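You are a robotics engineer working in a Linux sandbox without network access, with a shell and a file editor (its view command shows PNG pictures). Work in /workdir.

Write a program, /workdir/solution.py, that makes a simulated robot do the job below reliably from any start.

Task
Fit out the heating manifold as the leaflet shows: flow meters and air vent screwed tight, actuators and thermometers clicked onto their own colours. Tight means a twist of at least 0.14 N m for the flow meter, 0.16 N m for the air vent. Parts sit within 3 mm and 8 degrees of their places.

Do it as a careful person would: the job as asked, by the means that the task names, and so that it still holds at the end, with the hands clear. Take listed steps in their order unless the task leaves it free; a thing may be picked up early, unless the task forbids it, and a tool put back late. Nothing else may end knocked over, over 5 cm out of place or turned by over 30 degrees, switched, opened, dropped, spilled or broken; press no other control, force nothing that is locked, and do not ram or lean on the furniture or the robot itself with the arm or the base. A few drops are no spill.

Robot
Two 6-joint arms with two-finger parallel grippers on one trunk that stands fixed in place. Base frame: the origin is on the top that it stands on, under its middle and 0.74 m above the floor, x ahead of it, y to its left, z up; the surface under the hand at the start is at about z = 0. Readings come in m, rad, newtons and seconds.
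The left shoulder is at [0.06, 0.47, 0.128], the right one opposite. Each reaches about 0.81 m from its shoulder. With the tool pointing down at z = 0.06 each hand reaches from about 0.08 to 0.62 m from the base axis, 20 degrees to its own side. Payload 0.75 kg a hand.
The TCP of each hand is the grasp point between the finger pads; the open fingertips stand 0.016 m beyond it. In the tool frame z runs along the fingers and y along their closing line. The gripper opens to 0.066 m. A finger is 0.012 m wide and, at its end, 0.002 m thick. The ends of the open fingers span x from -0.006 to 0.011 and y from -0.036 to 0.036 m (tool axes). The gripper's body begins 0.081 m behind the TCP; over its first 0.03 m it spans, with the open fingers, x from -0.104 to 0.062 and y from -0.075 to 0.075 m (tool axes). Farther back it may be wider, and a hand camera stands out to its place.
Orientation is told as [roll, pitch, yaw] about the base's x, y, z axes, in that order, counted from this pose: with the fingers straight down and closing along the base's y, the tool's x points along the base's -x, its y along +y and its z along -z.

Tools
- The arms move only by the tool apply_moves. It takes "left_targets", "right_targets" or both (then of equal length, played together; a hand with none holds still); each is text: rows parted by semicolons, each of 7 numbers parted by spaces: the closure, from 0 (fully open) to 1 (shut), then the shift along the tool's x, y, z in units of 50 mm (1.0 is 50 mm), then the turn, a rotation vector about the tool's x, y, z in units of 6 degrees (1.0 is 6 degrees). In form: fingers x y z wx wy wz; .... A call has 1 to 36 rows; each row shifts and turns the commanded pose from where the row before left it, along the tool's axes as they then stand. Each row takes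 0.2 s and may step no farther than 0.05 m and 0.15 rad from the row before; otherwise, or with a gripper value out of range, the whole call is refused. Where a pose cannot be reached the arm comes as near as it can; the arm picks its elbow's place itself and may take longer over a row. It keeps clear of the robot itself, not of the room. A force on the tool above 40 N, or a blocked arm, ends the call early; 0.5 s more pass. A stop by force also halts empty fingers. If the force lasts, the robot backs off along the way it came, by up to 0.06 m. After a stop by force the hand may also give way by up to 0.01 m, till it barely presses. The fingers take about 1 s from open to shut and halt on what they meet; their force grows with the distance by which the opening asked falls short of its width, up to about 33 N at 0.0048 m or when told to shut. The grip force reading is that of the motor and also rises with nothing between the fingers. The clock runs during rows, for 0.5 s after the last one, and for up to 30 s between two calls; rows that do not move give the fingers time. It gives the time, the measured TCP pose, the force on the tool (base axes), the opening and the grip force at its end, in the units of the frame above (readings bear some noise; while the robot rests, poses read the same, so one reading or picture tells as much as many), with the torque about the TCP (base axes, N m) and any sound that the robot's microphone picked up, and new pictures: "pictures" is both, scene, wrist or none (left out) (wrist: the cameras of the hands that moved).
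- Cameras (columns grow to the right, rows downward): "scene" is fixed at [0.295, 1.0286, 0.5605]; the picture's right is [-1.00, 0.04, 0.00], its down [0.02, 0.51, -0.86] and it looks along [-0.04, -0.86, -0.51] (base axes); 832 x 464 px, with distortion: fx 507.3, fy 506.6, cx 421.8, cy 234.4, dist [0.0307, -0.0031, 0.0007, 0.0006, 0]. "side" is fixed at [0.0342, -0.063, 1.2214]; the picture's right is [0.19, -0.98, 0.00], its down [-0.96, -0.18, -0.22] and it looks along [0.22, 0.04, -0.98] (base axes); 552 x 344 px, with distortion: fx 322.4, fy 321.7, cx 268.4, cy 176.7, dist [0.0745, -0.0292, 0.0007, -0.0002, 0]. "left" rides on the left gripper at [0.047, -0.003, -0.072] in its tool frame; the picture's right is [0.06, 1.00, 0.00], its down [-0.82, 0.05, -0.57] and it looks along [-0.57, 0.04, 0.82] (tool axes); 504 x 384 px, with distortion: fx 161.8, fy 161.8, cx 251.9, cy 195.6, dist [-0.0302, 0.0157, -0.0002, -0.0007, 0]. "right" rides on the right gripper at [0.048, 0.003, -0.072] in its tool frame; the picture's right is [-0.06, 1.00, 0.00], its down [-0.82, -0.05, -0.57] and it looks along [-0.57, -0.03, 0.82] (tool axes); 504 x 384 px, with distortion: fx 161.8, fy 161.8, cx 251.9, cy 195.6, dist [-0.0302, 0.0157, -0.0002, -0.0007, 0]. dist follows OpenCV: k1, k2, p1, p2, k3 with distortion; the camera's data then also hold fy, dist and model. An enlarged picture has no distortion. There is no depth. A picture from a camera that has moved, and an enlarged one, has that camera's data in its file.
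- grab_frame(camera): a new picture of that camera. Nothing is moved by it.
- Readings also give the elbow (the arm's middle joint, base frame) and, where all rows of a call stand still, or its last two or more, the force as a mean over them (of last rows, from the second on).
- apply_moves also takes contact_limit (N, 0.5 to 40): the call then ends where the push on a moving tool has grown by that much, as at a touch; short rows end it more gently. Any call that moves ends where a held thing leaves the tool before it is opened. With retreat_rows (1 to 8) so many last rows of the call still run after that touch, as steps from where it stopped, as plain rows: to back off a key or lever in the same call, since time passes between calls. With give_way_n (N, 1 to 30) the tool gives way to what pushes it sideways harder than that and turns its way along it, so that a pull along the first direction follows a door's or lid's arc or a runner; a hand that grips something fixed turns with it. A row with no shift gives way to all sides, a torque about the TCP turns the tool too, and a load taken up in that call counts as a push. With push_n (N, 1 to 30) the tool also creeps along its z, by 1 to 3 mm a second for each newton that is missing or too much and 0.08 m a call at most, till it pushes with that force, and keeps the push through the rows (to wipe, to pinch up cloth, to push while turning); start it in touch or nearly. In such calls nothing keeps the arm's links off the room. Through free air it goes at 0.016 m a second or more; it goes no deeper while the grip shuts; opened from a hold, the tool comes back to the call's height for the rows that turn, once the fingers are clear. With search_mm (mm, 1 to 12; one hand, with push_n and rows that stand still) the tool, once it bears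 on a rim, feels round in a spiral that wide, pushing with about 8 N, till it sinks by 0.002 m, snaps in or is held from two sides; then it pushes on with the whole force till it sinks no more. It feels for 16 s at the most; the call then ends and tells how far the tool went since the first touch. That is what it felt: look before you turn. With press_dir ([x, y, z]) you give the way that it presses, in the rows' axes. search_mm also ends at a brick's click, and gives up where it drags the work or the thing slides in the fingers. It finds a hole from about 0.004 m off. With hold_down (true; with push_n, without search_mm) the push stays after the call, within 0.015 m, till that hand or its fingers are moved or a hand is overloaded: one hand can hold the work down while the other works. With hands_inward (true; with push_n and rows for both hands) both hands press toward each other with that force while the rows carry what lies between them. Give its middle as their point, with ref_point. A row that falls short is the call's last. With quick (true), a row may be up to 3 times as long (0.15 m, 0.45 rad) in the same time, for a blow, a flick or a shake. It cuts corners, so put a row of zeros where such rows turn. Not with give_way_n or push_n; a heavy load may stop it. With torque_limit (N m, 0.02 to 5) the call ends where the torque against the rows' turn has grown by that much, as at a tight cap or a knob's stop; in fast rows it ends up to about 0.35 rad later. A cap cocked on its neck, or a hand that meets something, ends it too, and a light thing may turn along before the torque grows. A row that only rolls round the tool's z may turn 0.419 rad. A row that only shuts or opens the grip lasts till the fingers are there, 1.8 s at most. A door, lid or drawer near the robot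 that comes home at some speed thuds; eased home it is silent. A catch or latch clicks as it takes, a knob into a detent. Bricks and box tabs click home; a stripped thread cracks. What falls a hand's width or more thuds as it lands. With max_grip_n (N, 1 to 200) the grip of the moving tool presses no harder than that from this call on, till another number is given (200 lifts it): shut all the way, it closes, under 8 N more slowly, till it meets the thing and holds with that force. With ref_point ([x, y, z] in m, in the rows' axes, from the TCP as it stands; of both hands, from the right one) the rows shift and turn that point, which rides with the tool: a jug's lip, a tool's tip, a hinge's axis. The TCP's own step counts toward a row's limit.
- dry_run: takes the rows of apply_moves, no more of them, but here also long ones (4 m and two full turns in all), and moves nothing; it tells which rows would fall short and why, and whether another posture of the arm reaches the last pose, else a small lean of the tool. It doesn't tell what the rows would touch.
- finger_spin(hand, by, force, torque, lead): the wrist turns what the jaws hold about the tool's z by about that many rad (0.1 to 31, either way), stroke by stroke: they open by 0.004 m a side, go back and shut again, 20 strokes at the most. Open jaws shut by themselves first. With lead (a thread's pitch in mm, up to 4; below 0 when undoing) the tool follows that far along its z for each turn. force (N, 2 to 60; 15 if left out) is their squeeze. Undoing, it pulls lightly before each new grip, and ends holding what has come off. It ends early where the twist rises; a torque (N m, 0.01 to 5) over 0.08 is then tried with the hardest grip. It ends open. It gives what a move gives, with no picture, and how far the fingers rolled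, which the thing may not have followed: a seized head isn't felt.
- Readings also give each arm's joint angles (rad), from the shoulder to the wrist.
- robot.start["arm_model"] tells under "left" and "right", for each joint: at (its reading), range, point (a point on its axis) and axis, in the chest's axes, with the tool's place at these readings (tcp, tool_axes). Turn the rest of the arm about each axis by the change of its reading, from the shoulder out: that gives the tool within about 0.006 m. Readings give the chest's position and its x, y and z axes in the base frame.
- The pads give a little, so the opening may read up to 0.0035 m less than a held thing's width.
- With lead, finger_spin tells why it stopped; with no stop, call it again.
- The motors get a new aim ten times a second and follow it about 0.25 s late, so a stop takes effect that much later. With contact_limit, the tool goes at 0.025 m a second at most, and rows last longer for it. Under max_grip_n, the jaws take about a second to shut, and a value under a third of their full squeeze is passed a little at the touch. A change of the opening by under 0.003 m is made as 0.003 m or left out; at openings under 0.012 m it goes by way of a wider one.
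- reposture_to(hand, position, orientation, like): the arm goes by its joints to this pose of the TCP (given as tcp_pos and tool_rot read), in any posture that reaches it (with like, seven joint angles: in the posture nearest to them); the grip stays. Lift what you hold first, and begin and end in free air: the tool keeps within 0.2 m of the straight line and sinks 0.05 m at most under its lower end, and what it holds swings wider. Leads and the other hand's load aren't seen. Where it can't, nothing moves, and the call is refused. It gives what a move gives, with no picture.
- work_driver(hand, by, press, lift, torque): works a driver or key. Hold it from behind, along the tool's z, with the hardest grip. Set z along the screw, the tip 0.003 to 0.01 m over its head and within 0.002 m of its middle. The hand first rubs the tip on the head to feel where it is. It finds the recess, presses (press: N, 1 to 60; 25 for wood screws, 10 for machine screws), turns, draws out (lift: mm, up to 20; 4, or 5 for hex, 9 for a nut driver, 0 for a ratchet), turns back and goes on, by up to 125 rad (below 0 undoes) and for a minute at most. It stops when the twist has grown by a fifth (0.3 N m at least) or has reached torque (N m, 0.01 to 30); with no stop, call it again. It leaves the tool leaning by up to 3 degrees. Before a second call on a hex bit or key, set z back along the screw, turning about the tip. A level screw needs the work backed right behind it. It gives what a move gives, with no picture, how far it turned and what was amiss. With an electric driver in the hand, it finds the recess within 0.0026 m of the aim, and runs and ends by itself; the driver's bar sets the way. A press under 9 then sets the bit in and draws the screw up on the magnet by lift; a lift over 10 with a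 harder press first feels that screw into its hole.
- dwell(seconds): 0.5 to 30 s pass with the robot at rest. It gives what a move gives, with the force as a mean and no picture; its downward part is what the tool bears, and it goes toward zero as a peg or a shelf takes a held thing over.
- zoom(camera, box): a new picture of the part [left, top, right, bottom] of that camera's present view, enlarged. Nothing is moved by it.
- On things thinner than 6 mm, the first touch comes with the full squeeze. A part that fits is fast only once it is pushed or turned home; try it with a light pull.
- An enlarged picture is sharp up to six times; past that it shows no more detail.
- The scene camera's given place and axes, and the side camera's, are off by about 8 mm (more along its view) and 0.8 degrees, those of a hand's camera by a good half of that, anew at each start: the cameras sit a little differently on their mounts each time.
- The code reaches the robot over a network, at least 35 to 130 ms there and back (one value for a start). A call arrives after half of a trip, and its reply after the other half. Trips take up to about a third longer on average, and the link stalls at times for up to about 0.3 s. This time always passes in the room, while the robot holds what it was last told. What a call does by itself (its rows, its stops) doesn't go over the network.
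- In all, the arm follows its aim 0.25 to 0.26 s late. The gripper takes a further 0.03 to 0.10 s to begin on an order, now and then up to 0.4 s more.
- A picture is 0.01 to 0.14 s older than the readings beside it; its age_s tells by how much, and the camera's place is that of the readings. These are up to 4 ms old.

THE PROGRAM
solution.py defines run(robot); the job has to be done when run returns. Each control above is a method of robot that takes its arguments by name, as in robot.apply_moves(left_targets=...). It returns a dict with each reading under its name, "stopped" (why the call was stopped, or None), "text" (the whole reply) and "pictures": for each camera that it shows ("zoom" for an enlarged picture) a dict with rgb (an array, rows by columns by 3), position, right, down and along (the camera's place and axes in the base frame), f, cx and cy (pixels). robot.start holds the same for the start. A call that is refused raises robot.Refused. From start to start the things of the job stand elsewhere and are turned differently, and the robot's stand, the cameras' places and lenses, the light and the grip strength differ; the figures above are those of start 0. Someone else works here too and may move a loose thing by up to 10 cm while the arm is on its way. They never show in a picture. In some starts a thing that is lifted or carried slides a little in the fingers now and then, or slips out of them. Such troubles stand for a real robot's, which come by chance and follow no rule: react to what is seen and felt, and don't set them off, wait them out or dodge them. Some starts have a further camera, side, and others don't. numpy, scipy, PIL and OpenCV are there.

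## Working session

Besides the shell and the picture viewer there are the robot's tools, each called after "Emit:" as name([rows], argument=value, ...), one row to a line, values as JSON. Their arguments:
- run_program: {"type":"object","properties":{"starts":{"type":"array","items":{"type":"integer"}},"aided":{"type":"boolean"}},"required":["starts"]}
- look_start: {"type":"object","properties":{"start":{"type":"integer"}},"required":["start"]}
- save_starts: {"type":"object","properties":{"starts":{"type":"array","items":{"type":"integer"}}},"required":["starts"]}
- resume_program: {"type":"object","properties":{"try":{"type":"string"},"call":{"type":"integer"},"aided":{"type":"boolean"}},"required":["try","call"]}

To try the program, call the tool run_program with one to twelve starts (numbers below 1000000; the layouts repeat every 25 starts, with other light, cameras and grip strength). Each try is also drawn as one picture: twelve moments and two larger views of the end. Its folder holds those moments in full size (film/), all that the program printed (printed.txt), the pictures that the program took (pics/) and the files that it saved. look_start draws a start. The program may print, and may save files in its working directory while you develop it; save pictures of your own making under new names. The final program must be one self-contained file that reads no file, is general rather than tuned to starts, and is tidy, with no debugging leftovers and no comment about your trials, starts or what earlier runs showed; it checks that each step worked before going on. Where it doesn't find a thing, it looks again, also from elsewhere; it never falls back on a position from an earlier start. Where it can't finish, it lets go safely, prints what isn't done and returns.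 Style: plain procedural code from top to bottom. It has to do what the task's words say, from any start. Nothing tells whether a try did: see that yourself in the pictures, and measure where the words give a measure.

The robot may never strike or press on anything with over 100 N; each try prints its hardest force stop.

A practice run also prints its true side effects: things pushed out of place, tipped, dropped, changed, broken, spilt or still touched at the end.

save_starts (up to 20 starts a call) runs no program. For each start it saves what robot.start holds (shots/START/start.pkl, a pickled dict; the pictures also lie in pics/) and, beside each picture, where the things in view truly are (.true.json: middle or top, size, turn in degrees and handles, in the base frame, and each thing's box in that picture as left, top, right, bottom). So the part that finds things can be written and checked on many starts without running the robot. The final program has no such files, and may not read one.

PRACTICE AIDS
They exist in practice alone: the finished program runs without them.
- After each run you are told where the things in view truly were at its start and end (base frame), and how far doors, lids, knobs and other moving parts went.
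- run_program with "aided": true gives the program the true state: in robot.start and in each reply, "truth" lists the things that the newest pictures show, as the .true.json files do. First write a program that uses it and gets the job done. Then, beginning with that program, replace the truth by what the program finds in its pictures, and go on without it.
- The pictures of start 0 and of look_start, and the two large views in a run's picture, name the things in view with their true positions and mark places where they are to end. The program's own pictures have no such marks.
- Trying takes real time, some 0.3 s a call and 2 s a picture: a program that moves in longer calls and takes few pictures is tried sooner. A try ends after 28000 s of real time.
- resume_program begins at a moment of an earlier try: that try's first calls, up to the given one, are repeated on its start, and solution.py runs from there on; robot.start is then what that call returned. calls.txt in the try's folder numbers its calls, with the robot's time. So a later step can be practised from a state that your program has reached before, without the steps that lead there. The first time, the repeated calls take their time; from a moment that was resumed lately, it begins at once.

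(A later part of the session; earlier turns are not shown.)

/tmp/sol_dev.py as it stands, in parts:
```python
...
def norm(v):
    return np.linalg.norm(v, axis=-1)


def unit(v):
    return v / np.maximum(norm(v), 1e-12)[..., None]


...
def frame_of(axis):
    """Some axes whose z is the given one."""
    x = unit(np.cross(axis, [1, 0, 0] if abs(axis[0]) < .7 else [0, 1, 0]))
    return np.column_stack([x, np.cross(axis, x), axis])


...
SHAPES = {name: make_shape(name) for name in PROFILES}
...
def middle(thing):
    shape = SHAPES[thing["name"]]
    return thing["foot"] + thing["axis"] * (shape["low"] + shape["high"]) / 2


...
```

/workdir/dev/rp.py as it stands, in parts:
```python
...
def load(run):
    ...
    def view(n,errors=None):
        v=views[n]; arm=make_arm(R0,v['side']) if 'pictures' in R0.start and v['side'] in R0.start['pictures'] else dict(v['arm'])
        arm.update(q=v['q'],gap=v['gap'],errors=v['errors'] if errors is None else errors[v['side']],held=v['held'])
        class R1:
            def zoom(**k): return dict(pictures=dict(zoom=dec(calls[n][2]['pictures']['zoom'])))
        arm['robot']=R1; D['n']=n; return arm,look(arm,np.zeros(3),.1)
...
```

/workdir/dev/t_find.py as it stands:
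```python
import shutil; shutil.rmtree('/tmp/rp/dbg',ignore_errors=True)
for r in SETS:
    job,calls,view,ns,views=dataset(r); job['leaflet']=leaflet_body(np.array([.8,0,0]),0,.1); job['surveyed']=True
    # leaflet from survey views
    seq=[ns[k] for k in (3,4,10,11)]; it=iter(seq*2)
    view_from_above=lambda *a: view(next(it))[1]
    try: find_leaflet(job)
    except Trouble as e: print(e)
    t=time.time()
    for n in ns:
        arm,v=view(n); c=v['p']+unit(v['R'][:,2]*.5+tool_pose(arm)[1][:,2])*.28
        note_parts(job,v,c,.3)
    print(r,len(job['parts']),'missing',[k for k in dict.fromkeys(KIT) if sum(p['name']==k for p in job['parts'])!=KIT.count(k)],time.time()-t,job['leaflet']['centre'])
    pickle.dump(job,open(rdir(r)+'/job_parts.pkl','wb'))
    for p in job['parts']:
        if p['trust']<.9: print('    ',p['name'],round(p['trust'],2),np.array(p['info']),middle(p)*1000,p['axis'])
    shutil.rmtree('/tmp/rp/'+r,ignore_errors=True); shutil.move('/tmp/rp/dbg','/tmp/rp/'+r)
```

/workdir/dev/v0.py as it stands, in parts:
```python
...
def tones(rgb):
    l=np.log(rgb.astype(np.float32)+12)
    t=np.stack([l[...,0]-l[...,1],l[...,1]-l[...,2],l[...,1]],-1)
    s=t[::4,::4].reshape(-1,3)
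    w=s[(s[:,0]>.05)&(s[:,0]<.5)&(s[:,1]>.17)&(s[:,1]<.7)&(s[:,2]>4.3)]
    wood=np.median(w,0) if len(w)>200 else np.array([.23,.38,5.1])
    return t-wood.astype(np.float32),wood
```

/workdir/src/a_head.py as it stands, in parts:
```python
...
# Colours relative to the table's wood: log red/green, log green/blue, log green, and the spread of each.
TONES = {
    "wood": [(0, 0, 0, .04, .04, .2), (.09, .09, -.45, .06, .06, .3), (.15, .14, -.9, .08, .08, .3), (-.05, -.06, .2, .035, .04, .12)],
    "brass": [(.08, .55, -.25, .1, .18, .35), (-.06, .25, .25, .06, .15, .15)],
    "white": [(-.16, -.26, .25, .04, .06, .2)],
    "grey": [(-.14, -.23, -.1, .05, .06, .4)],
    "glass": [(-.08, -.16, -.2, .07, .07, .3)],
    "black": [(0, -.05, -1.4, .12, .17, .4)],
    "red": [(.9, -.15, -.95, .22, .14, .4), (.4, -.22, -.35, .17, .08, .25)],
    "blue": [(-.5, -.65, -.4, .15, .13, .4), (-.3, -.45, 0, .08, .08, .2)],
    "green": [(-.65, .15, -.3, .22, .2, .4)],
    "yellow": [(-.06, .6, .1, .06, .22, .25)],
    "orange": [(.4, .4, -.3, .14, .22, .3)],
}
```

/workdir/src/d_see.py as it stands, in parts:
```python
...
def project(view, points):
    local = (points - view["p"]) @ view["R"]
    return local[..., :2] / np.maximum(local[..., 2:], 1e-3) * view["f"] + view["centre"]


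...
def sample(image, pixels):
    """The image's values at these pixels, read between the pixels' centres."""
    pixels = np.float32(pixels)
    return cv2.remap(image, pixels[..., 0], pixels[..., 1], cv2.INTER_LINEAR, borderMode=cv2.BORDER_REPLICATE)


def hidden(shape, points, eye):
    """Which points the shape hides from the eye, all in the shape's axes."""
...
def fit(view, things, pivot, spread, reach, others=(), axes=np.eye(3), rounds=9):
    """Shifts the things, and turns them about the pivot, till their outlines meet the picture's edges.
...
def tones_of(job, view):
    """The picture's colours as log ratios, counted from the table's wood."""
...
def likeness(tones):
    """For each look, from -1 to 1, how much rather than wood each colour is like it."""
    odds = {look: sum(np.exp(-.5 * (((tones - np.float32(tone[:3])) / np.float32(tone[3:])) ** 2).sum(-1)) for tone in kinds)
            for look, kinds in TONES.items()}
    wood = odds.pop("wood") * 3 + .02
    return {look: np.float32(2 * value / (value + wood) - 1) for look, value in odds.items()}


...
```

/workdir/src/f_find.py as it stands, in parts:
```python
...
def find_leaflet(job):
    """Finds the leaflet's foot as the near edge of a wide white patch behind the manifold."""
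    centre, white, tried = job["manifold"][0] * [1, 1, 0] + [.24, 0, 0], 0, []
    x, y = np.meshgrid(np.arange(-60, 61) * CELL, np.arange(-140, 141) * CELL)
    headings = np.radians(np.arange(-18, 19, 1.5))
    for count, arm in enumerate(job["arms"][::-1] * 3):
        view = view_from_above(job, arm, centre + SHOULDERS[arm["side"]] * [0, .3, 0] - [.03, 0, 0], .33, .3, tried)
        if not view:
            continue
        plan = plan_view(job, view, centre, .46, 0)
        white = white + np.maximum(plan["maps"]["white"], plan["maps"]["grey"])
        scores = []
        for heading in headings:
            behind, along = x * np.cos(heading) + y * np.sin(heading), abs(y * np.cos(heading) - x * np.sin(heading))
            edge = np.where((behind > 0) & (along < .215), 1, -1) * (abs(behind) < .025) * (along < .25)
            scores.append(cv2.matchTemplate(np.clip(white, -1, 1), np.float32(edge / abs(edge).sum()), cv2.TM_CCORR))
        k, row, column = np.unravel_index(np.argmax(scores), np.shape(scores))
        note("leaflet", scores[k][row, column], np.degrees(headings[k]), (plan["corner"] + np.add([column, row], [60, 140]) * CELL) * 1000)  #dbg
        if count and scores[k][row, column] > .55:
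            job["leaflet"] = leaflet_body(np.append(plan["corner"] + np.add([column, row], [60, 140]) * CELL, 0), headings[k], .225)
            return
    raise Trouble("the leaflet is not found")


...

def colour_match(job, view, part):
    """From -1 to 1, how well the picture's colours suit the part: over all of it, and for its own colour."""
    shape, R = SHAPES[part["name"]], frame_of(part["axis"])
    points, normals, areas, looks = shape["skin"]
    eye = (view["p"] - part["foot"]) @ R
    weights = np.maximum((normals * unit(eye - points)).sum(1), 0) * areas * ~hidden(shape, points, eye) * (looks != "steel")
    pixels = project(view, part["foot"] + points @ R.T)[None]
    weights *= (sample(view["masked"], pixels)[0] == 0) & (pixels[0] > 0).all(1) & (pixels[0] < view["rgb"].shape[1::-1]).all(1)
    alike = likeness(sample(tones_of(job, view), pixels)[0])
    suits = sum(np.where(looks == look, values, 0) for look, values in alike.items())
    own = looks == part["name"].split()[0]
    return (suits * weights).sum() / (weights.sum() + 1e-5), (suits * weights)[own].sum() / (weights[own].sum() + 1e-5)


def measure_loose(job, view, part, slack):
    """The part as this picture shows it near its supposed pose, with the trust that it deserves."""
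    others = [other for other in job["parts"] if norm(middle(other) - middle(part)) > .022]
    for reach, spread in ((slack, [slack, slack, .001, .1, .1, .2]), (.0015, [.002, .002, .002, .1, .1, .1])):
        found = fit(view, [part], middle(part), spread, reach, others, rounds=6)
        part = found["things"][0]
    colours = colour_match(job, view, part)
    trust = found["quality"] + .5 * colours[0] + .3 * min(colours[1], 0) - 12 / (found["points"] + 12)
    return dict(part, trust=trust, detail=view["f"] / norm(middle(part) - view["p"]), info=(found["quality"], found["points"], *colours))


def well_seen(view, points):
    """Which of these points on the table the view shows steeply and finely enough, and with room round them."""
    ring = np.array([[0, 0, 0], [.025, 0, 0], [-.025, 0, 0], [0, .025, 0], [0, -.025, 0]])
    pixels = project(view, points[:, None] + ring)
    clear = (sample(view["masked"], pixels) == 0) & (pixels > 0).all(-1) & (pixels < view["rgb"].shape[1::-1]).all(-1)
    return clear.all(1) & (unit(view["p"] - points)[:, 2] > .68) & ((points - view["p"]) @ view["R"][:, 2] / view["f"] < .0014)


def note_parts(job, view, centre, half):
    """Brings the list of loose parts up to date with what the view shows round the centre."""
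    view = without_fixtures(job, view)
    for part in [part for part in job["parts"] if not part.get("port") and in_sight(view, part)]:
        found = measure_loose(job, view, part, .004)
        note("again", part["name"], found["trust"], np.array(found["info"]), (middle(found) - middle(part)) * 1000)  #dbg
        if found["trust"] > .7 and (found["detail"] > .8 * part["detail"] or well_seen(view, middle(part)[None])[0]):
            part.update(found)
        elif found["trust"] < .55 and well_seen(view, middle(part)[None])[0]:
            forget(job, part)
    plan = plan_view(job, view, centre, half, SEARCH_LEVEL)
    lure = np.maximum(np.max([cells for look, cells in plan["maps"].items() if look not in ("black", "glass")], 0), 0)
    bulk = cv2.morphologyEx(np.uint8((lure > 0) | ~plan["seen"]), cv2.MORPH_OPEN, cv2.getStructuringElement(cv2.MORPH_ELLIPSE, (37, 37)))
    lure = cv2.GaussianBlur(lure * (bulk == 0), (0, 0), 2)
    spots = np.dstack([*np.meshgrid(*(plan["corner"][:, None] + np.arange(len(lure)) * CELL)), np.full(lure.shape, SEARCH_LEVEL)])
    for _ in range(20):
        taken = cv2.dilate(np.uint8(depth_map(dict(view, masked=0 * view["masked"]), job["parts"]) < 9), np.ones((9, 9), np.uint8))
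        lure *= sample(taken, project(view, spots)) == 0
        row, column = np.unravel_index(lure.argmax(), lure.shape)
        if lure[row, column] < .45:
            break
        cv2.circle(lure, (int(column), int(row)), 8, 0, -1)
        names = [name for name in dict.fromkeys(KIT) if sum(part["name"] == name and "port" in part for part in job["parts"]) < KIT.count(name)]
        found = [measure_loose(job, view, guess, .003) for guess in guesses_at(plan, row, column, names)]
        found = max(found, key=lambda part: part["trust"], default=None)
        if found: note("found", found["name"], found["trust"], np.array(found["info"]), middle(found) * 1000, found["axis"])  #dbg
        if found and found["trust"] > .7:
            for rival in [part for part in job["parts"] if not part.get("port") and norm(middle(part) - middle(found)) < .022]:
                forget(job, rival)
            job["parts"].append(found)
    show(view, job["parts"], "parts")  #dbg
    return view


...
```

View /tmp/a.png

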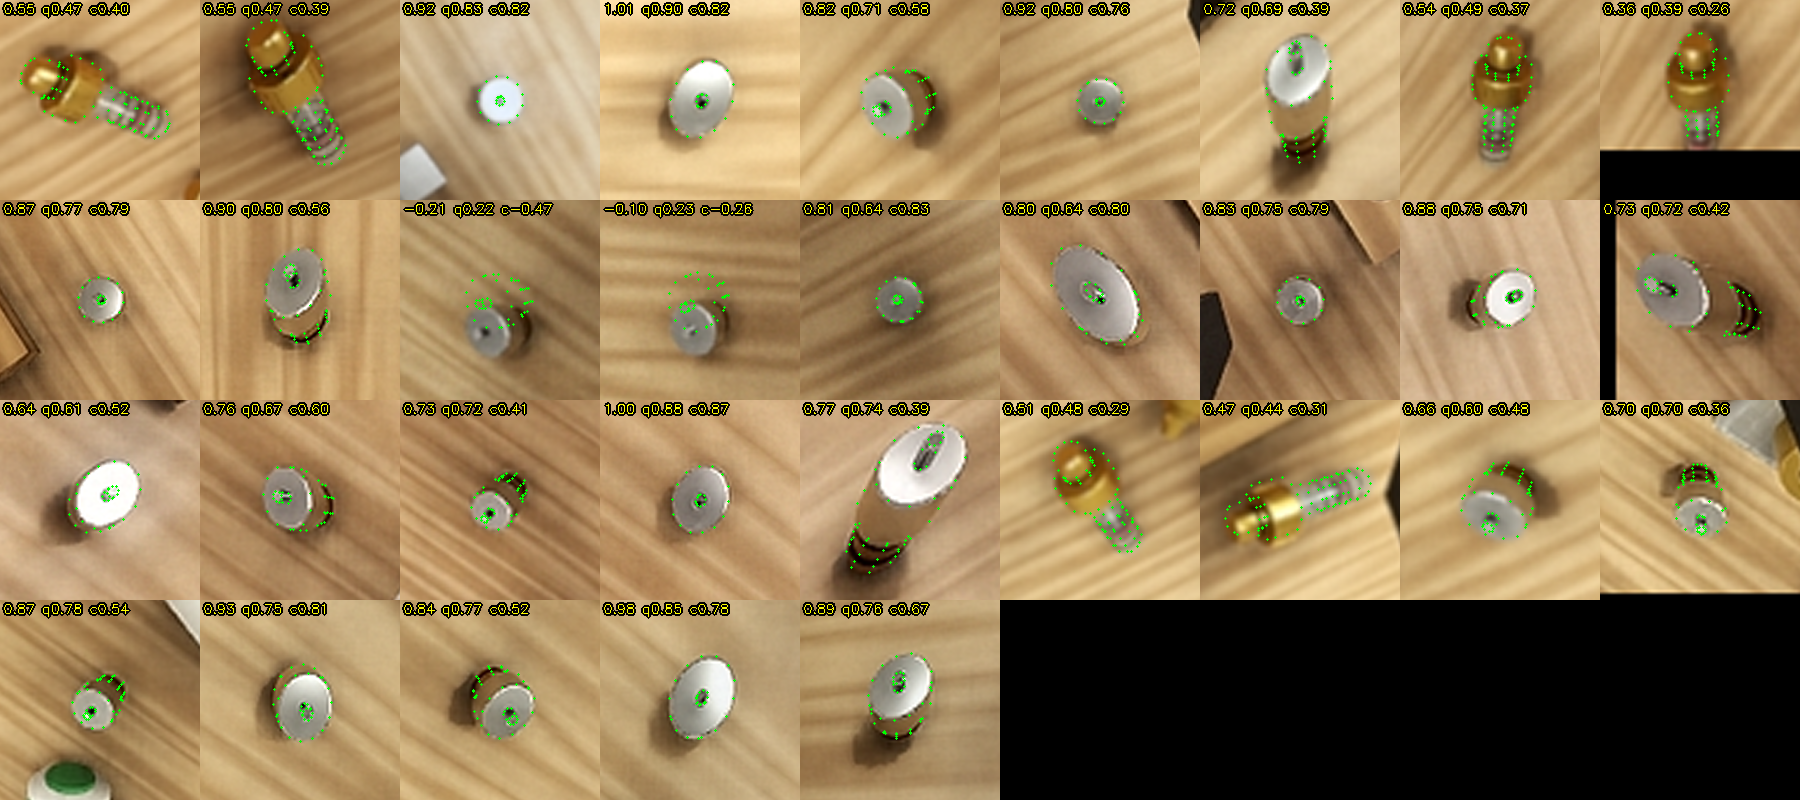

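```bash
cd /workdir; cat > dev/t_tones.py <<'E'
import pickle,numpy as np,cv2
np.set_printoptions(precision=2,suppress=True,linewidth=200)
T=pickle.load(open('/tmp/tones.pkl','rb'))
def em(X,k,it=80):
    rng=np.random.default_rng(0); X=X[rng.permutation(len(X))[:20000]]; o=np.argsort(X[:,2]); mu=np.array([np.median(X[i],0) for i in np.array_split(o,k)]); sd=np.tile(X.std(0)*.6,(k,1)); w=np.ones(k)/k
    for _ in range(it):
        L=w*np.exp(-.5*(((X[:,None]-mu)/sd)**2).sum(-1))/sd.prod(1); G=L/(L.sum(1,keepdims=True)+.15); n=G.sum(0); w=n/n.sum()
        mu=G.T@X/n[:,None]; sd=np.sqrt(np.einsum('nk,nkd->kd',G,(X[:,None]-mu)**2)/n[:,None]+.015**2)
    return w,mu,sd
for k,X in sorted(T.items()):
    w,mu,sd=em(X,4 if k=='wood' else 2); print(k,len(X),' | '.join(f'{a:.2f} {b} {c}' for a,b,c in zip(w,mu,sd)))
col=dict(wood=(0,90,140),brass=(0,200,255),white=(255,255,255),glass=(255,200,100),red=(0,0,255),blue=(255,60,0),green=(0,255,0),yellow=(0,255,255),orange=(0,120,255),greyinsert=(255,0,255))
im=np.zeros((500,1500,3),np.uint8); rng=np.random.default_rng(0)
for k,c in list(col.items())[::-1]:
    for x in T[k][rng.permutation(len(T[k]))[:2500]]:
        cv2.circle(im,(int(300+x[0]*280),int(270-x[1]*220)),0,c); cv2.circle(im,(int(1100+x[1]*280),int(120-x[2]*220)),0,c)
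cv2.imwrite('/tmp/a.png',im)
E
python3 dev/t_tones.py
```

```text
blackinsert 98 0.63 [ 0.32  0.25 -1.37] [0.09 0.16 0.3 ] | 0.37 [ 0.14  0.18 -0.7 ] [0.04 0.06 0.2 ]
blackmeter 193 0.61 [ 0.28  0.49 -1.45] [0.11 0.15 0.29] | 0.39 [ 0.02  0.33 -0.57] [0.05 0.14 0.26]
blackvent 100 0.46 [ 0.24  0.25 -1.6 ] [0.08 0.17 0.25] | 0.54 [ 0.04  0.06 -1.16] [0.07 0.18 0.5 ]
blue 1132 0.29 [-0.55 -0.72 -0.56] [0.07 0.04 0.15] | 0.71 [-0.28 -0.51 -0.45] [0.11 0.1  0.29]
brass 5773 0.77 [ 0.15  0.58 -0.46] [0.08 0.14 0.2 ] | 0.23 [-0.04  0.2   0.04] [0.06 0.17 0.17]
glass 3109 0.28 [ 0.   -0.11 -0.41] [0.07 0.07 0.14] | 0.72 [-0.1  -0.16 -0.14] [0.04 0.05 0.13]
green 431 0.69 [-0.67  0.2  -0.28] [0.11 0.07 0.22] | 0.31 [-0.41 -0.   -0.16] [0.14 0.07 0.18]
greyactuator 464 0.34 [-0.09 -0.17 -0.71] [0.03 0.04 0.23] | 0.66 [-0.13 -0.23 -0.29] [0.02 0.03 0.24]
greyinsert 1376 0.28 [-0.07 -0.16 -0.17] [0.03 0.04 0.13] | 0.72 [-0.14 -0.26  0.04] [0.03 0.03 0.21]
orange 533 0.36 [ 0.4   0.46 -0.48] [0.05 0.1  0.15] | 0.64 [ 0.2   0.18 -0.13] [0.08 0.17 0.14]
red 5156 0.33 [ 0.99  0.01 -1.65] [0.2  0.13 0.37] | 0.67 [ 0.74 -0.16 -0.8 ] [0.16 0.07 0.18]
steelinsert 520 0.73 [ 0.06  0.06 -0.44] [0.04 0.07 0.16] | 0.27 [-0.13 -0.24 -0.28] [0.03 0.04 0.32]
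white 10477 0.19 [-0.09 -0.19  0.01] [0.04 0.06 0.17] | 0.81 [-0.16 -0.28  0.31] [0.03 0.04 0.09]
wood 10032 0.12 [ 0.08  0.1  -0.28] [0.03 0.05 0.1 ] | 0.29 [ 0.03  0.04 -0.09] [0.02 0.03 0.06] | 0.37 [-0.   -0.    0.02] [0.02 0.03 0.04] | 0.22 [-0.03 -0.06  0.12] [0.02 0.03 0.04]
yellow 822 0.28 [ 0.04  0.66 -0.18] [0.06 0.18 0.17] | 0.72 [-0.08  0.39  0.21] [0.03 0.18 0.09]
```

View /tmp/a.png

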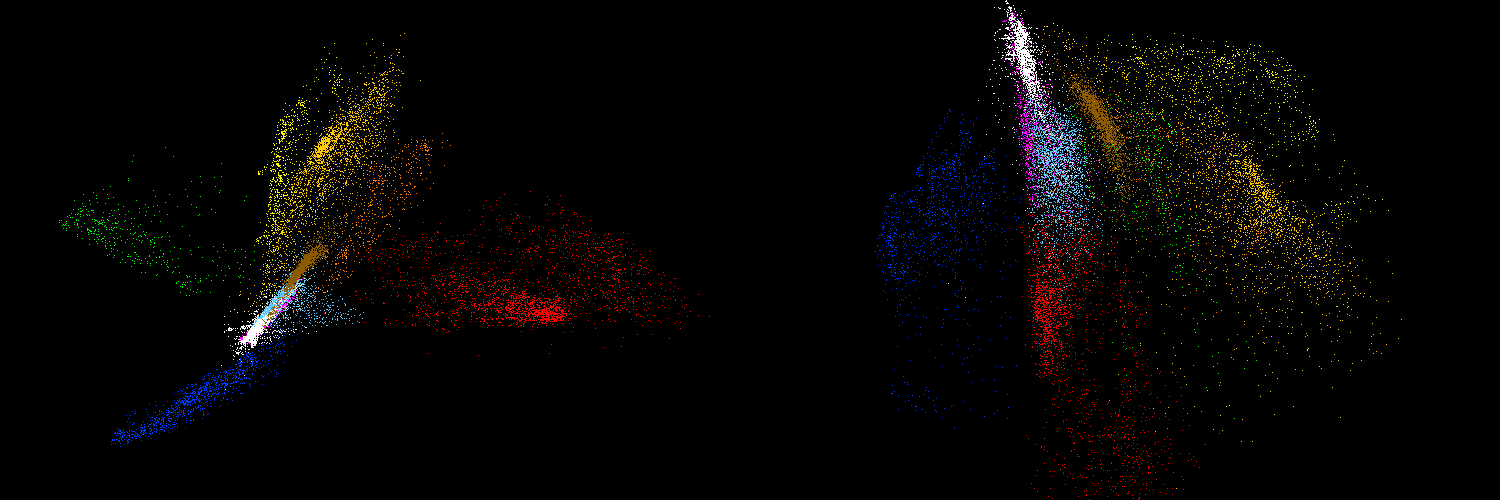

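```bash
cd /workdir; python3 - <<'E'
s=open('src/a_head.py').read()
i=s.index('TONES = {')
s=s[:i]+'''TONES = {
    "wood": [(0, 0, 0, .03, .04, .1), (.07, .08, -.27, .04, .05, .15), (.14, .15, -.7, .06, .08, .3), (-.05, -.08, .16, .03, .04, .08)],
    "brass": [(.15, .58, -.46, .12, .2, .35), (-.04, .25, .1, .08, .17, .22)],
    "white": [(-.16, -.28, .3, .045, .06, .17), (-.1, -.2, 0, .05, .06, .22)],
    "grey": [(-.14, -.26, .05, .045, .06, .3), (-.09, -.18, -.4, .05, .06, .35)],
    "glass": [(-.1, -.17, -.1, .055, .07, .22), (0, -.11, -.41, .1, .08, .22)],
    "black": [(.25, .3, -1.45, .15, .22, .4), (0, 0, -1.3, .1, .17, .45)],
    "red": [(1, 0, -1.6, .27, .2, .5), (.72, -.16, -.8, .22, .11, .3), (.4, -.2, -.4, .15, .08, .25)],
    "blue": [(-.55, -.72, -.56, .14, .1, .35), (-.28, -.5, -.4, .12, .1, .4)],
    "green": [(-.67, .2, -.28, .17, .13, .35), (-.4, 0, -.15, .14, .11, .3)],
    "yellow": [(.02, .66, -.15, .07, .22, .25), (-.08, .4, .2, .05, .22, .15)],
    "orange": [(.4, .46, -.48, .09, .16, .25), (.22, .2, -.13, .09, .2, .2)],
}

'''
open('src/a_head.py','w').write(s)
s=open('src/f_find.py').read()
s=s.replace('''    return (suits * weights).sum() / (weights.sum() + 1e-5), (suits * weights)[own].sum() / (weights[own].sum() + 1e-5)''','''    return (suits * weights).sum() / (weights.sum() + 1e-5), (suits * weights)[own].sum() / (weights[own].sum() + 1e-5)''')
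s=s.replace('''trust = found["quality"] + .5 * colours[0] + .3 * min(colours[1], 0) - 12 / (found["points"] + 12)''','''trust = found["quality"] + .7 * colours[0] + .5 * min(colours[1], 0) - 8 / (found["points"] + 8)''')
s=s.replace("if count and scores[k][row, column] > .55:","if count and scores[k][row, column] > .7:")
open('src/f_find.py','w').write(s)
E
sed -i "s/p\['trust'\]<.9/p['trust']<.85/" dev/t_find.py; ./rx dev/t_find.py; grep leaflet /tmp/rp/out.txt; grep found /tmp/rp/out.txt | awk '{for(i=1;i<=NF;i++) if ($i ~ /^-?[0-9]\.[0-9][0-9][0-9]$/) {if ($i>0.45 && $i<0.75) print; break}}' | cut -c1-120
```

```text
011_start6 22 missing ['valve insert'] 38.04035472869873 [ 0.68 -0.1   0.07]
     valve insert 0.71 [ 0.41 57.    0.59  0.  ] [548.14 668.22  15.05] [-0.08  0.06  1.  ]
     valve insert 0.75 [ 0.4  53.    0.68  0.  ] [559.11 616.74  15.17] [ 0.07 -0.11  0.99]
     valve insert 0.84 [ 0.59 48.    0.56  0.  ] [ 145.57 -215.27   14.76] [0.   0.01 1.  ]
     valve insert 0.81 [ 0.59 37.    0.57  0.  ] [ 417.29 -430.3    15.37] [ 0.07 -0.05  1.  ]
     valve insert 0.72 [ 0.35 46.    0.73  0.  ] [ 546.52 -365.49   16.17] [-0.1   0.01  1.  ]
012_start1 19 missing [] 33.259862422943115 [ 0.73 -0.16  0.07]
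     flow meter 0.71 [ 0.47 72.    0.49  0.  ] [142.91 254.71  17.36] [-0.15 -0.98  0.11]
     yellow actuator 0.71 [ 0.75 33.    0.23  0.6 ] [ 391.84 -400.42   19.65] [-0.99  0.16 -0.01]
012_start2 20 missing ['valve insert'] 23.953271865844727 [ 0.72 -0.07  0.07]
     valve insert 0.77 [ 0.34 32.    0.89  0.  ] [142.3  863.56  10.14] [ 0.67 -0.68  0.3 ]
012_start3 21 missing ['valve insert'] 38.858604192733765 [ 0.67 -0.24  0.07]
     valve insert 0.73 [ 0.43 55.    0.61  0.  ] [551.37 637.51  15.46] [-0.11  0.04  0.99]
     valve insert 0.7 [ 0.34 48.    0.72  0.  ] [554.8  567.73  15.75] [-0.2   0.07  0.98]
012_start5 19 missing [] 22.451528072357178 [0.63 0.04 0.07]
012_start7 19 missing [] 24.482041597366333 [ 0.72 -0.01  0.07]
[64] leaflet 0.369 1.500 [780.5   82.37]
[66] leaflet 0.515 1.500 [780.5   82.37]
[79] leaflet 0.730 6.000 [ 514.5  -121.63]
[55] leaflet 0.325 -18.000 [552.08  -2.11]
[57] leaflet 0.325 -18.000 [552.08  -2.11]
[70] leaflet 0.829 -1.500 [ 558.08 -158.11]
[53] leaflet 0.581 3.000 [548.31  -3.4 ]
[55] leaflet 0.586 3.000 [548.31  -3.4 ]
[68] leaflet 0.932 3.000 [552.31 -83.4 ]
[52] leaflet 0.338 0.000 [785.09 -53.07]
[54] leaflet 0.444 0.000 [785.09  32.93]
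[67] leaflet 0.524 15.000 [ 487.09 -197.07]
[69] leaflet 0.916 15.000 [ 509.09 -279.07]
[60] leaflet 0.839 -3.000 [457.78  51.33]
[62] leaflet 0.885 -3.000 [457.78  51.33]
[53] leaflet 0.564 -10.500 [535.02   6.22]
[55] leaflet 0.559 -10.500 [535.02   6.22]
[68] leaflet 0.930 -1.500 [553.02  -5.78]
[58] found collar 0.727 [ 0.56 13.    0.79  0.  ] [434.31 -96.17  13.9 ] [-1.    0.01  0.02]
[58] found flow meter 0.546 [ 0.63 17.    0.34  0.  ] [412.12 155.8   18.23] [ 0.03 -0.92  0.4 ]
[62] found flow meter 0.727 [ 0.58 39.    0.45  0.  ] [531.53 188.38  18.72] [0.89 0.33 0.31]
[62] found valve insert 0.571 [ 0.19 38.    0.79  0.  ] [519.99 622.06   9.5 ] [-0.52 -0.84  0.16]
[62] found valve insert 0.464 [ 0.2  38.    0.63  0.  ] [415.51 629.54   8.93] [-0.36 -0.9   0.23]
[66] found valve insert 0.476 [ 0.05 36.    0.86  0.  ] [557.69 650.06  10.34] [-0.26 -0.94  0.22]
[66] found valve insert 0.476 [ 0.05 36.    0.86  0.  ] [557.69 650.06  10.34] [-0.26 -0.94  0.22]
[66] found valve insert 0.495 [ 0.08 36.    0.86  0.  ] [548.86 627.9    9.97] [-0.28 -0.93  0.21]
[66] found valve insert 0.492 [ 0.08 32.    0.87  0.  ] [558.79 650.84  10.45] [-0.29 -0.93  0.23]
[66] found valve insert 0.486 [ 0.09 38.    0.82  0.  ] [604.67 634.41   9.75] [-0.65 -0.73  0.2 ]
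[66] found valve insert 0.517 [ 0.12 38.    0.82  0.  ] [560.51 651.14  11.25] [-0.52 -0.84  0.18]
[66] found valve insert 0.518 [ 0.19 40.    0.7   0.  ] [594.   620.19  10.26] [-0.33 -0.94  0.13]
[68] found valve insert 0.706 [ 0.41 57.    0.59  0.  ] [548.14 668.22  15.05] [-0.08  0.06  1.  ]
[68] found flow meter 0.488 [ 0.12 57.    0.7   0.  ] [551.08 725.93  10.1 ] [ 0.58 -0.8  -0.15]
[68] found flow meter 0.504 [ 0.14 56.    0.7   0.  ] [550.87 725.68  10.24] [ 0.59 -0.79 -0.14]
[68] found flow meter 0.514 [ 0.1  55.    0.77  0.  ] [554.22 730.77  10.34] [ 0.54 -0.82 -0.19]
[68] found valve insert 0.746 [ 0.4  53.    0.68  0.  ] [559.11 616.74  15.17] [ 0.07 -0.11  0.99]
[68] found valve insert 0.668 [ 0.31 50.    0.7   0.  ] [516.71 615.74  15.85] [ 0.03 -0.08  1.  ]
[68] found valve insert 0.493 [ 0.24 62.    0.53  0.  ] [542.3  651.08  14.9 ] [0.16 0.01 0.99]
[68] found valve insert 0.483 [ 0.18 43.    0.66  0.  ] [565.66 699.55  10.08] [-0.41 -0.89  0.19]
[68] found valve insert 0.554 [ 0.22 50.    0.67  0.  ] [521.36 675.28  10.1 ] [-0.22 -0.95  0.22]
[70] found green actuator 0.587 [  0.2  114.     0.83  -0.25] [190.45 623.49  26.39] [ 0.04 -0.03 -1.  ]
[70] found green actuator 0.502 [  0.23 117.     0.48   0.1 ] [310.53 636.27  19.51] [-0.02  0.99 -0.11]
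[70] found green actuator 0.460 [ 0.14 82.    0.63 -0.06] [502.25 639.24  19.47] [ 0.77  0.63 -0.01]
[70] found green actuator 0.617 [  0.2  111.     0.84  -0.21] [188.73 625.02  26.13] [ 0.07 -0.06 -1.  ]
[70] found green actuator 0.490 [  0.11 117.     0.63   0.02] [261.2  644.21  19.76] [-0.46  0.89  0.08]
[70] found green actuator 0.583 [  0.2  114.     0.83  -0.26] [190.86 623.13  26.58] [ 0.03 -0.02 -1.  ]
[70] found green actuator 0.464 [ 0.2  90.    0.57 -0.12] [499.52 640.05  19.97] [0.69 0.72 0.01]
[73] found valve insert 0.544 [ 0.45 37.    0.38  0.  ] [262.13 131.51   8.92] [-0.97  0.19  0.14]
[73] found valve insert 0.511 [ 0.35 58.    0.4   0.  ] [297.5  130.78   9.41] [0.97 0.02 0.22]
[73] found valve insert 0.508 [ 0.36 58.    0.38  0.  ] [302.26 130.44  10.12] [0.97 0.04 0.25]
[73] found valve insert 0.561 [ 0.42 39.    0.45  0.  ] [331.88 129.57   9.75] [ 0.99 -0.02  0.15]
[81] found green actuator 0.503 [ 0.31 57.    0.71 -0.36] [ 621.16 -370.58   20.24] [ 0.96 -0.28 -0.01]
[81] found green actuator 0.487 [ 0.3  54.    0.71 -0.37] [ 622.66 -370.99   20.37] [ 0.96 -0.27  0.02]
[81] found green actuator 0.509 [ 0.4  73.    0.66 -0.51] [ 573.68 -357.03   20.13] [ 0.96 -0.23  0.17]
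[81] found green actuator 0.519 [ 0.32 56.    0.72 -0.35] [ 619.23 -369.85   20.9 ] [ 0.96 -0.28 -0.04]
[81] found green actuator 0.540 [ 0.3  62.    0.81 -0.42] [ 553.1  -345.08   27.63] [ 0.03  0.01 -1.  ]
[81] found green actuator 0.587 [ 0.27 66.    0.78 -0.24] [ 556.67 -347.99   27.29] [ 0.05 -0.02 -1.  ]
[83] found valve insert 0.717 [ 0.35 46.    0.73  0.  ] [ 546.52 -365.49   16.17] [-0.1   0.01  1.  ]
[53] found valve insert 0.595 [ 0.22 38.    0.79  0.  ] [551.47 613.63  11.3 ] [-0.54 -0.83  0.15]
[57] found green actuator 0.520 [ 0.28 34.    0.62  0.  ] [645.66 617.04  20.11] [ 1.   -0.03  0.03]
[57] found green actuator 0.468 [ 0.2  76.    0.6  -0.11] [570.92 626.59  21.28] [ 0.46  0.89 -0.06]
[59] found green actuator 0.583 [ 0.17 96.    0.77 -0.11] [607.12 637.95  18.88] [0.61 0.79 0.04]
[59] found green actuator 0.600 [ 0.19 96.    0.77 -0.11] [607.1  637.85  18.8 ] [0.61 0.79 0.06]
[59] found green actuator 0.602 [ 0.13 97.    0.82 -0.06] [622.72 634.86  19.25] [ 0.66  0.75 -0.01]
[61] found green actuator 0.581 [ 0.25 86.    0.59  0.01] [506.22 701.7   19.92] [0.67 0.74 0.06]
[61] found green actuator 0.623 [  0.21 101.     0.81  -0.15] [190.48 632.32  20.24] [-0.66  0.75  0.04]
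[61] found green actuator 0.471 [ 0.18 97.    0.53 -0.  ] [498.73 691.16  20.51] [ 0.61  0.79 -0.  ]
[61] found green actuator 0.617 [ 0.4  36.    0.6  -0.05] [516.61 627.31  26.83] [-0.05 -0.04  1.  ]
[61] found green actuator 0.571 [ 0.24 88.    0.59 -0.  ] [504.54 699.78  20.49] [0.67 0.74 0.03]
[61] found green actuator 0.581 [ 0.25 86.    0.59  0.01] [506.22 701.7   19.92] [0.67 0.74 0.06]
[61] found green actuator 0.613 [  0.19 114.     0.83  -0.2 ] [198.51 623.2   26.59] [ 0.03 -0.03 -1.  ]
[61] found green actuator 0.466 [ 0.21 80.    0.5   0.36] [142.25 795.23  20.43] [-0.59  0.8  -0.12]
[61] found green actuator 0.641 [  0.2  101.     0.84  -0.14] [188.67 634.35  20.39] [-0.66  0.75  0.01]
[61] found green actuator 0.493 [  0.15 118.     0.58   0.15] [280.99 633.87  19.52] [-0.48  0.88  0.04]
[61] found green actuator 0.493 [  0.15 118.     0.58   0.15] [280.99 633.87  19.52] [-0.48  0.88  0.04]
[61] found green actuator 0.492 [  0.16 116.     0.57   0.17] [296.36 634.33  19.62] [-0.43  0.9   0.02]
[61] found green actuator 0.617 [ 0.4  36.    0.6  -0.05] [516.61 627.31  26.83] [-0.05 -0.04  1.  ]
[64] found valve insert 0.502 [ 0.39 58.    0.33  0.  ] [342.59 128.46  10.23] [ 0.97 -0.01  0.23]
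[57] found green actuator 0.475 [ 0.29 53.    0.52 -0.1 ] [576.03 685.33  19.7 ] [0.42 0.91 0.01]
[57] found green actuator 0.492 [ 0.24 82.    0.67 -0.26] [638.5  670.69  26.23] [ 0.01  0.03 -1.  ]
[57] found green actuator 0.519 [ 0.15 81.    0.77 -0.16] [653.7  670.6   26.28] [ 0.1  -0.05 -0.99]
[57] found green actuator 0.490 [ 0.24 82.    0.67 -0.25] [638.51 670.86  25.97] [ 0.02  0.03 -1.  ]
[57] found green actuator 0.548 [ 0.36 49.    0.55 -0.11] [575.61 686.51  19.12] [0.46 0.89 0.05]
[57] found green actuator 0.493 [ 0.38 54.    0.42 -0.1 ] [572.2  681.49  20.28] [0.49 0.87 0.08]
[57] found green actuator 0.477 [ 0.29 53.    0.52 -0.11] [577.06 686.57  19.24] [0.4  0.91 0.02]
[59] found green actuator 0.507 [  0.19 100.     0.82  -0.37] [239.64 674.1   26.62] [-0.  0. -1.]
[59] found valve insert 0.640 [ 0.2  32.    0.91  0.  ] [159.9  865.53   8.88] [ 0.6  -0.74  0.31]
[59] found valve insert 0.640 [ 0.2  32.    0.91  0.  ] [159.9  865.53   8.88] [ 0.6  -0.74  0.31]
[59] found valve insert 0.661 [ 0.25 32.    0.87  0.  ] [144.63 862.06   9.7 ] [ 0.63 -0.73  0.26]
[59] found green actuator 0.489 [  0.19 102.     0.82  -0.41] [240.78 672.92  26.75] [-0.04  0.04 -1.  ]
[59] found green actuator 0.511 [ 0.24 91.    0.59 -0.12] [320.63 685.46  19.36] [-0.44  0.89  0.11]
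[50] found green actuator 0.547 [ 0.22 64.    0.78 -0.2 ] [543.93 568.4   20.5 ] [ 1.    0.03 -0.02]
[50] found green actuator 0.568 [ 0.24 64.    0.78 -0.2 ] [544.97 568.94  20.  ] [ 1.    0.03 -0.01]
[50] found green actuator 0.558 [ 0.22 63.    0.79 -0.21] [545.48 568.92  20.09] [ 1.    0.04 -0.02]
[50] found green actuator 0.466 [ 0.26 77.    0.56 -0.18] [448.33 572.19  27.04] [ 0.01  0.02 -1.  ]
[54] found blue actuator 0.530 [ 0.26 58.    0.75 -0.27] [616.92 586.47  20.43] [0.49 0.87 0.04]
[54] found valve insert 0.452 [ 0.09 38.    0.77  0.  ] [540.29 595.29   9.49] [-0.35 -0.92  0.2 ]
[54] found valve insert 0.513 [ 0.14 36.    0.79  0.  ] [526.67 632.61  10.13] [-0.3  -0.94  0.19]
[54] found blue actuator 0.508 [ 0.23 57.    0.76 -0.26] [618.01 588.58  20.14] [0.5  0.86 0.03]
[54] found valve insert 0.490 [ 0.15 40.    0.73  0.  ] [526.44 605.02  10.37] [-0.3  -0.94  0.18]
[54] found blue actuator 0.727 [ 0.32 39.    0.83  0.  ] [620.85 570.57  19.98] [ 1.    0.04 -0.01]
[56] found valve insert 0.503 [ 0.22 57.    0.58  0.  ] [553.63 656.39  16.41] [-0.14  0.06  0.99]
[56] found valve insert 0.543 [ 0.2  47.    0.69  0.  ] [585.8  697.47  10.36] [-0.63 -0.76  0.19]
[56] found valve insert 0.509 [ 0.2  52.    0.63  0.  ] [553.68 650.34  15.53] [-0.1  -0.01  0.99]
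[56] found valve insert 0.552 [ 0.28 55.    0.56  0.  ] [556.37 693.54  14.53] [-0.01  0.02  1.  ]
[56] found valve insert 0.633 [ 0.26 48.    0.74  0.  ] [561.35 567.18  15.54] [-0.04 -0.06  1.  ]
[56] found valve insert 0.730 [ 0.43 55.    0.61  0.  ] [551.37 637.51  15.46] [-0.11  0.04  0.99]
[56] found valve insert 0.550 [ 0.22 47.    0.68  0.  ] [583.55 694.08  10.76] [-0.66 -0.72  0.2 ]
[56] found valve insert 0.547 [ 0.28 55.    0.56  0.  ] [555.65 692.31  15.08] [-0.03  0.03  1.  ]
[56] found valve insert 0.704 [ 0.34 48.    0.72  0.  ] [554.8  567.73  15.75] [-0.2   0.07  0.98]
[56] found valve insert 0.509 [ 0.16 41.    0.73  0.  ] [565.31 728.95   9.78] [-0.27 -0.94  0.23]
[61] found valve insert 0.548 [ 0.44 58.    0.32  0.  ] [305.3   80.32   9.8 ] [0.98 0.06 0.18]
[71] found blue actuator 0.492 [ 0.19 35.    0.7   0.05] [ 469.29 -864.98   19.95] [1.   0.02 0.01]
[71] found blue actuator 0.564 [ 0.18 38.    0.79  0.02] [ 487.18 -865.65   19.62] [-1.    0.01 -0.  ]
[71] found blue actuator 0.547 [ 0.13 63.    0.75  0.06] [ 540.13 -866.06   19.62] [-1.  0. -0.]
[71] found blue actuator 0.538 [ 0.13 62.    0.75  0.06] [ 560.74 -866.17   19.7 ] [-1.    0.   -0.01]
[71] found blue actuator 0.556 [ 0.18 38.    0.79  0.03] [ 492.56 -865.67   19.64] [-1.   -0.01 -0.01]
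[71] found blue actuator 0.564 [ 0.18 38.    0.79  0.02] [ 487.18 -865.65   19.62] [-1.    0.01 -0.  ]
[71] found blue actuator 0.562 [ 0.11 67.    0.8   0.1 ] [ 585.13 -865.93   19.9 ] [ 1.   -0.04 -0.02]
[71] found blue actuator 0.564 [ 0.18 38.    0.79  0.02] [ 487.18 -865.65   19.62] [-1.    0.01 -0.  ]
[71] found blue actuator 0.553 [ 0.15 53.    0.76  0.05] [ 510.59 -865.83   19.63] [-1.    0.   -0.01]
[71] found blue actuator 0.588 [ 0.13 74.    0.79  0.08] [ 571.37 -866.21   19.75] [ 1.   -0.    0.01]
[71] found blue actuator 0.554 [ 0.1  67.    0.8   0.09] [ 602.19 -866.11   19.84] [ 1. -0. -0.]
[71] found blue actuator 0.632 [ 0.17 67.    0.81  0.16] [ 625.2  -865.84   20.08] [ 1.   -0.08 -0.03]
[71] found blue actuator 0.507 [ 0.21 34.    0.7   0.04] [ 465.57 -864.96   19.95] [1.   0.03 0.02]
[71] found blue actuator 0.492 [ 0.19 35.    0.7   0.05] [ 469.29 -864.98   19.95] [1.   0.02 0.01]
[71] found blue actuator 0.549 [ 0.16 57.    0.74  0.05] [ 489.78 -865.24   19.96] [ 1.   -0.01 -0.  ]
[71] found blue actuator 0.565 [ 0.13 68.    0.77  0.06] [ 511.51 -865.25   19.98] [ 1.   -0.02 -0.  ]
[71] found blue actuator 0.547 [ 0.13 63.    0.75  0.06] [ 540.13 -866.06   19.62] [-1.  0. -0.]
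[71] found blue actuator 0.542 [ 0.13 63.    0.75  0.04] [ 544.56 -866.01   19.66] [-1.    0.   -0.01]
[71] found blue actuator 0.648 [ 0.19 69.    0.8   0.16] [ 626.4  -865.61   20.37] [ 1.   -0.05 -0.01]
[71] found flow meter 0.562 [ 0.13 48.    0.82  0.  ] [ 669.54 -854.05   11.72] [-0.94 -0.31 -0.16]
[64] found green actuator 0.460 [ 0.32 55.    0.44 -0.08] [536.77 775.94  19.35] [0.34 0.94 0.05]
[64] found valve insert 0.568 [ 0.21 41.    0.75  0.  ] [540.48 752.22   9.74] [-0.3  -0.92  0.23]
[64] found valve insert 0.590 [ 0.35 55.    0.52  0.  ] [533.63 731.98  15.33] [-0.11  0.03  0.99]
[64] found green actuator 0.588 [ 0.29 50.    0.65 -0.04] [541.4  788.5   19.83] [ 0.33  0.94 -0.01]
[64] found valve insert 0.557 [ 0.2  45.    0.72  0.  ] [575.17 734.09  10.6 ] [-0.29 -0.94  0.2 ]
[64] found green actuator 0.588 [ 0.29 50.    0.65 -0.04] [541.4  788.5   19.83] [ 0.33  0.94 -0.01]
[66] found green actuator 0.560 [ 0.32 57.    0.58 -0.08] [458.8  752.24  20.38] [0.48 0.88 0.07]
[66] found green actuator 0.672 [ 0.28 69.    0.79 -0.13] [523.48 738.57  19.91] [0.57 0.82 0.06]
[66] found flow meter 0.556 [ 0.19 52.    0.71  0.  ] [106.85 709.29  10.73] [ 0.96  0.19 -0.23]
[66] found green actuator 0.618 [ 0.33 46.    0.72 -0.14] [461.86 757.68  19.94] [ 0.49  0.87 -0.01]
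[66] found green actuator 0.618 [ 0.33 46.    0.72 -0.14] [461.86 757.68  19.94] [ 0.49  0.87 -0.01]
[66] found green actuator 0.608 [ 0.24 66.    0.78 -0.13] [522.18 736.92  20.43] [0.57 0.82 0.06]
[66] found flow meter 0.532 [ 0.12 49.    0.79  0.  ] [102.43 707.81  10.71] [ 0.81  0.56 -0.14]
[66] found green actuator 0.673 [ 0.28 67.    0.81 -0.13] [524.52 740.09  19.76] [0.58 0.81 0.07]
[66] found flow meter 0.568 [ 0.19 51.    0.73  0.  ] [106.33 709.42  10.44] [ 0.95  0.2  -0.23]
[66] found green actuator 0.618 [ 0.33 46.    0.72 -0.14] [461.86 757.68  19.94] [ 0.49  0.87 -0.01]
[57] found green actuator 0.454 [ 0.14 83.    0.61 -0.05] [589.99 775.87  19.79] [0.2  0.98 0.02]
[57] found green actuator 0.630 [ 0.24 82.    0.75 -0.1 ] [637.91 724.38  26.13] [ 0.02  0.02 -1.  ]
[57] found green actuator 0.455 [ 0.13 83.    0.62 -0.05] [590.44 777.43  19.57] [0.19 0.98 0.02]
[57] found green actuator 0.478 [ 0.14 81.    0.64 -0.05] [592.33 783.71  19.82] [ 0.1   0.99 -0.03]
[57] found green actuator 0.478 [ 0.14 81.    0.64 -0.05] [592.33 783.71  19.82] [ 0.1   0.99 -0.03]
[57] found green actuator 0.595 [ 0.14 82.    0.82 -0.06] [655.79 723.18  27.28] [-0.    0.04 -1.  ]
[57] found green actuator 0.630 [ 0.24 82.    0.75 -0.1 ] [637.91 724.38  26.13] [ 0.02  0.02 -1.  ]
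[59] found green actuator 0.542 [  0.19 105.     0.83  -0.31] [231.09 722.7   26.61] [-0.01  0.02 -1.  ]
[59] found green actuator 0.459 [  0.09 103.     0.84  -0.3 ] [220.54 723.24  26.87] [-0.07  0.02 -1.  ]
[59] found green actuator 0.535 [  0.19 105.     0.83  -0.33] [231.56 722.25  26.7 ] [-0.02  0.04 -1.  ]
[59] found green actuator 0.472 [  0.12 118.     0.59   0.09] [354.42 734.91  19.75] [-0.48  0.87  0.13]
```

```bash
cd /workdir; python3 - <<'E'
s=open('src/d_see.py').read()
s=s.replace('''    return {look: np.float32(2 * value / (value + wood) - 1) for look, value in odds.items()}''','''    alike = {look: np.float32(2 * value / (value + wood) - 1) for look, value in odds.items()}
    return dict(alike, wood=np.float32(2 * (wood - .02) / (wood + np.max(list(odds.values()), 0)) - 1))''')
s=s.replace('how much rather than wood each colour is like it','how much each colour is like it rather than like wood')
open('src/d_see.py','w').write(s)
s=open('src/f_find.py').read()
i=s.index('def colour_match'); j=s.index('def well_seen')
s=s[:i]+'''def colour_match(job, view, part):
    """From -1 to 1, how well the picture's colours suit the part, its own colour, and wood round it."""
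    shape, R = SHAPES[part["name"]], frame_of(part["axis"])
    points, normals, areas, looks = shape["skin"]
    eye = (view["p"] - part["foot"]) @ R
    weights = np.maximum((normals * unit(eye - points)).sum(1), 0) * areas * ~hidden(shape, points, eye) * (looks != "steel")
    pixels = project(view, part["foot"] + points @ R.T)
    rim = cv2.convexHull(np.float32(pixels))[:, 0]
    rim = np.linspace(rim, np.roll(rim, 1, 0), 4).reshape(-1, 2)
    rim = rim + unit(rim - pixels.mean(0)) * .006 * view["f"] / norm(middle(part) - view["p"])
    pixels, looks, weights = np.vstack([pixels, rim])[None], np.append(looks, ["wood"] * len(rim)), np.append(weights, [1e-5] * len(rim))
    weights *= (sample(view["masked"], pixels)[0] == 0) & (pixels[0] > 0).all(1) & (pixels[0] < view["rgb"].shape[1::-1]).all(1)
    suits = sum(np.where(looks == look, values, 0) for look, values in likeness(sample(tones_of(job, view), pixels)[0]).items())
    return [(suits * weights)[some].sum() / (weights[some].sum() + 1e-5) for some in (looks != "wood", looks == part["name"].split()[0], looks == "wood")]


def measure_loose(job, view, part, slack):
    """The part as this picture shows it near its supposed pose, with the trust that it deserves."""
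    others = [other for other in job["parts"] if norm(middle(other) - middle(part)) > .022]
    for reach, spread in ((slack, [slack, slack, .001, .06, .06, .2]), (.0015, [.002, .002, .0015, .06, .06, .1])):
        found = fit(view, [part], middle(part), spread, reach, others, rounds=6)
        part = found["things"][0]
    whole, own, around = colour_match(job, view, part)
    trust = found["quality"] + .6 * whole + .5 * min(own, 0) + .5 * min(around - .5, 0) - 8 / (found["points"] + 8)
    return dict(part, trust=trust, detail=view["f"] / norm(middle(part) - view["p"]), info=(found["quality"], found["points"], whole, own, around))


'''+s[j:]
s=s.replace('''    lure = np.maximum(np.max([cells for look, cells in plan["maps"].items() if look not in ("black", "glass")], 0), 0)
    bulk = cv2.morphologyEx(np.uint8((lure > 0) | ~plan["seen"]), cv2.MORPH_OPEN, cv2.getStructuringElement(cv2.MORPH_ELLIPSE, (37, 37)))
    lure = cv2.GaussianBlur(lure * (bulk == 0), (0, 0), 2)
''','''    lure = np.maximum(np.max([cells for look, cells in plan["maps"].items() if look not in ("black", "glass", "wood")], 0), 0)
    table = cv2.morphologyEx(np.uint8(plan["maps"]["wood"] > .3), cv2.MORPH_OPEN, np.ones((7, 7), np.uint8))
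    table = cv2.morphologyEx(table, cv2.MORPH_CLOSE, cv2.getStructuringElement(cv2.MORPH_ELLIPSE, (45, 45)))
    lure = cv2.GaussianBlur(lure * table, (0, 0), 2)
''')
s=s.replace('''if found["trust"] > .7 and (found["detail"]''','''if found["trust"] > .65 and (found["detail"]''').replace('''elif found["trust"] < .55''','''elif found["trust"] < .5''').replace('''if found and found["trust"] > .7:''','''if found and found["trust"] > .65:''')
open('src/f_find.py','w').write(s)
E
sed -i "s/p\['trust'\]<.85/p['trust']<.75/" dev/t_find.py; ./rx dev/t_find.py;  grep found /tmp/rp/out.txt | awk '{for(i=1;i<=NF;i++) if ($i ~ /^-?[0-9]\.[0-9][0-9][0-9]$/) {if ($i>0.5 && $i<0.68) print; break}}' | cut -c1-120 | head -20
```

```text
011_start6 19 missing [] 22.42795467376709 [ 0.68 -0.1   0.07]
     valve insert 0.73 [ 0.61 48.    0.57  0.    0.35] [ 145.79 -215.31   15.16] [0. 0. 1.]
     green actuator 0.75 [ 0.72 27.    0.75  0.    0.11] [ 394.5  -365.82   19.05] [-0.23  0.97  0.02]
012_start1 18 missing ['blue thermometer'] 17.79081916809082 [ 0.73 -0.16  0.07]
     yellow actuator 0.68 [ 0.75 33.    0.23  0.6   0.48] [ 391.83 -400.4    19.62] [-0.99  0.16 -0.01]
012_start2 19 missing [] 14.469444751739502 [ 0.72 -0.07  0.07]
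     flow meter 0.73 [ 0.76 14.    0.55  0.    0.51] [103.83 188.13  12.22] [-0.9   0.43 -0.11]
012_start3 19 missing [] 23.384546995162964 [ 0.67 -0.24  0.07]
012_start5 18 missing ['valve insert'] 14.693156719207764 [0.63 0.04 0.07]
012_start7 19 missing [] 25.074111938476562 [ 0.72 -0.01  0.07]
     blue actuator 0.67 [ 0.82 30.    0.86  0.84 -0.4 ] [ 383.47 -257.11   19.28] [ 0.32  0.95 -0.01]
```

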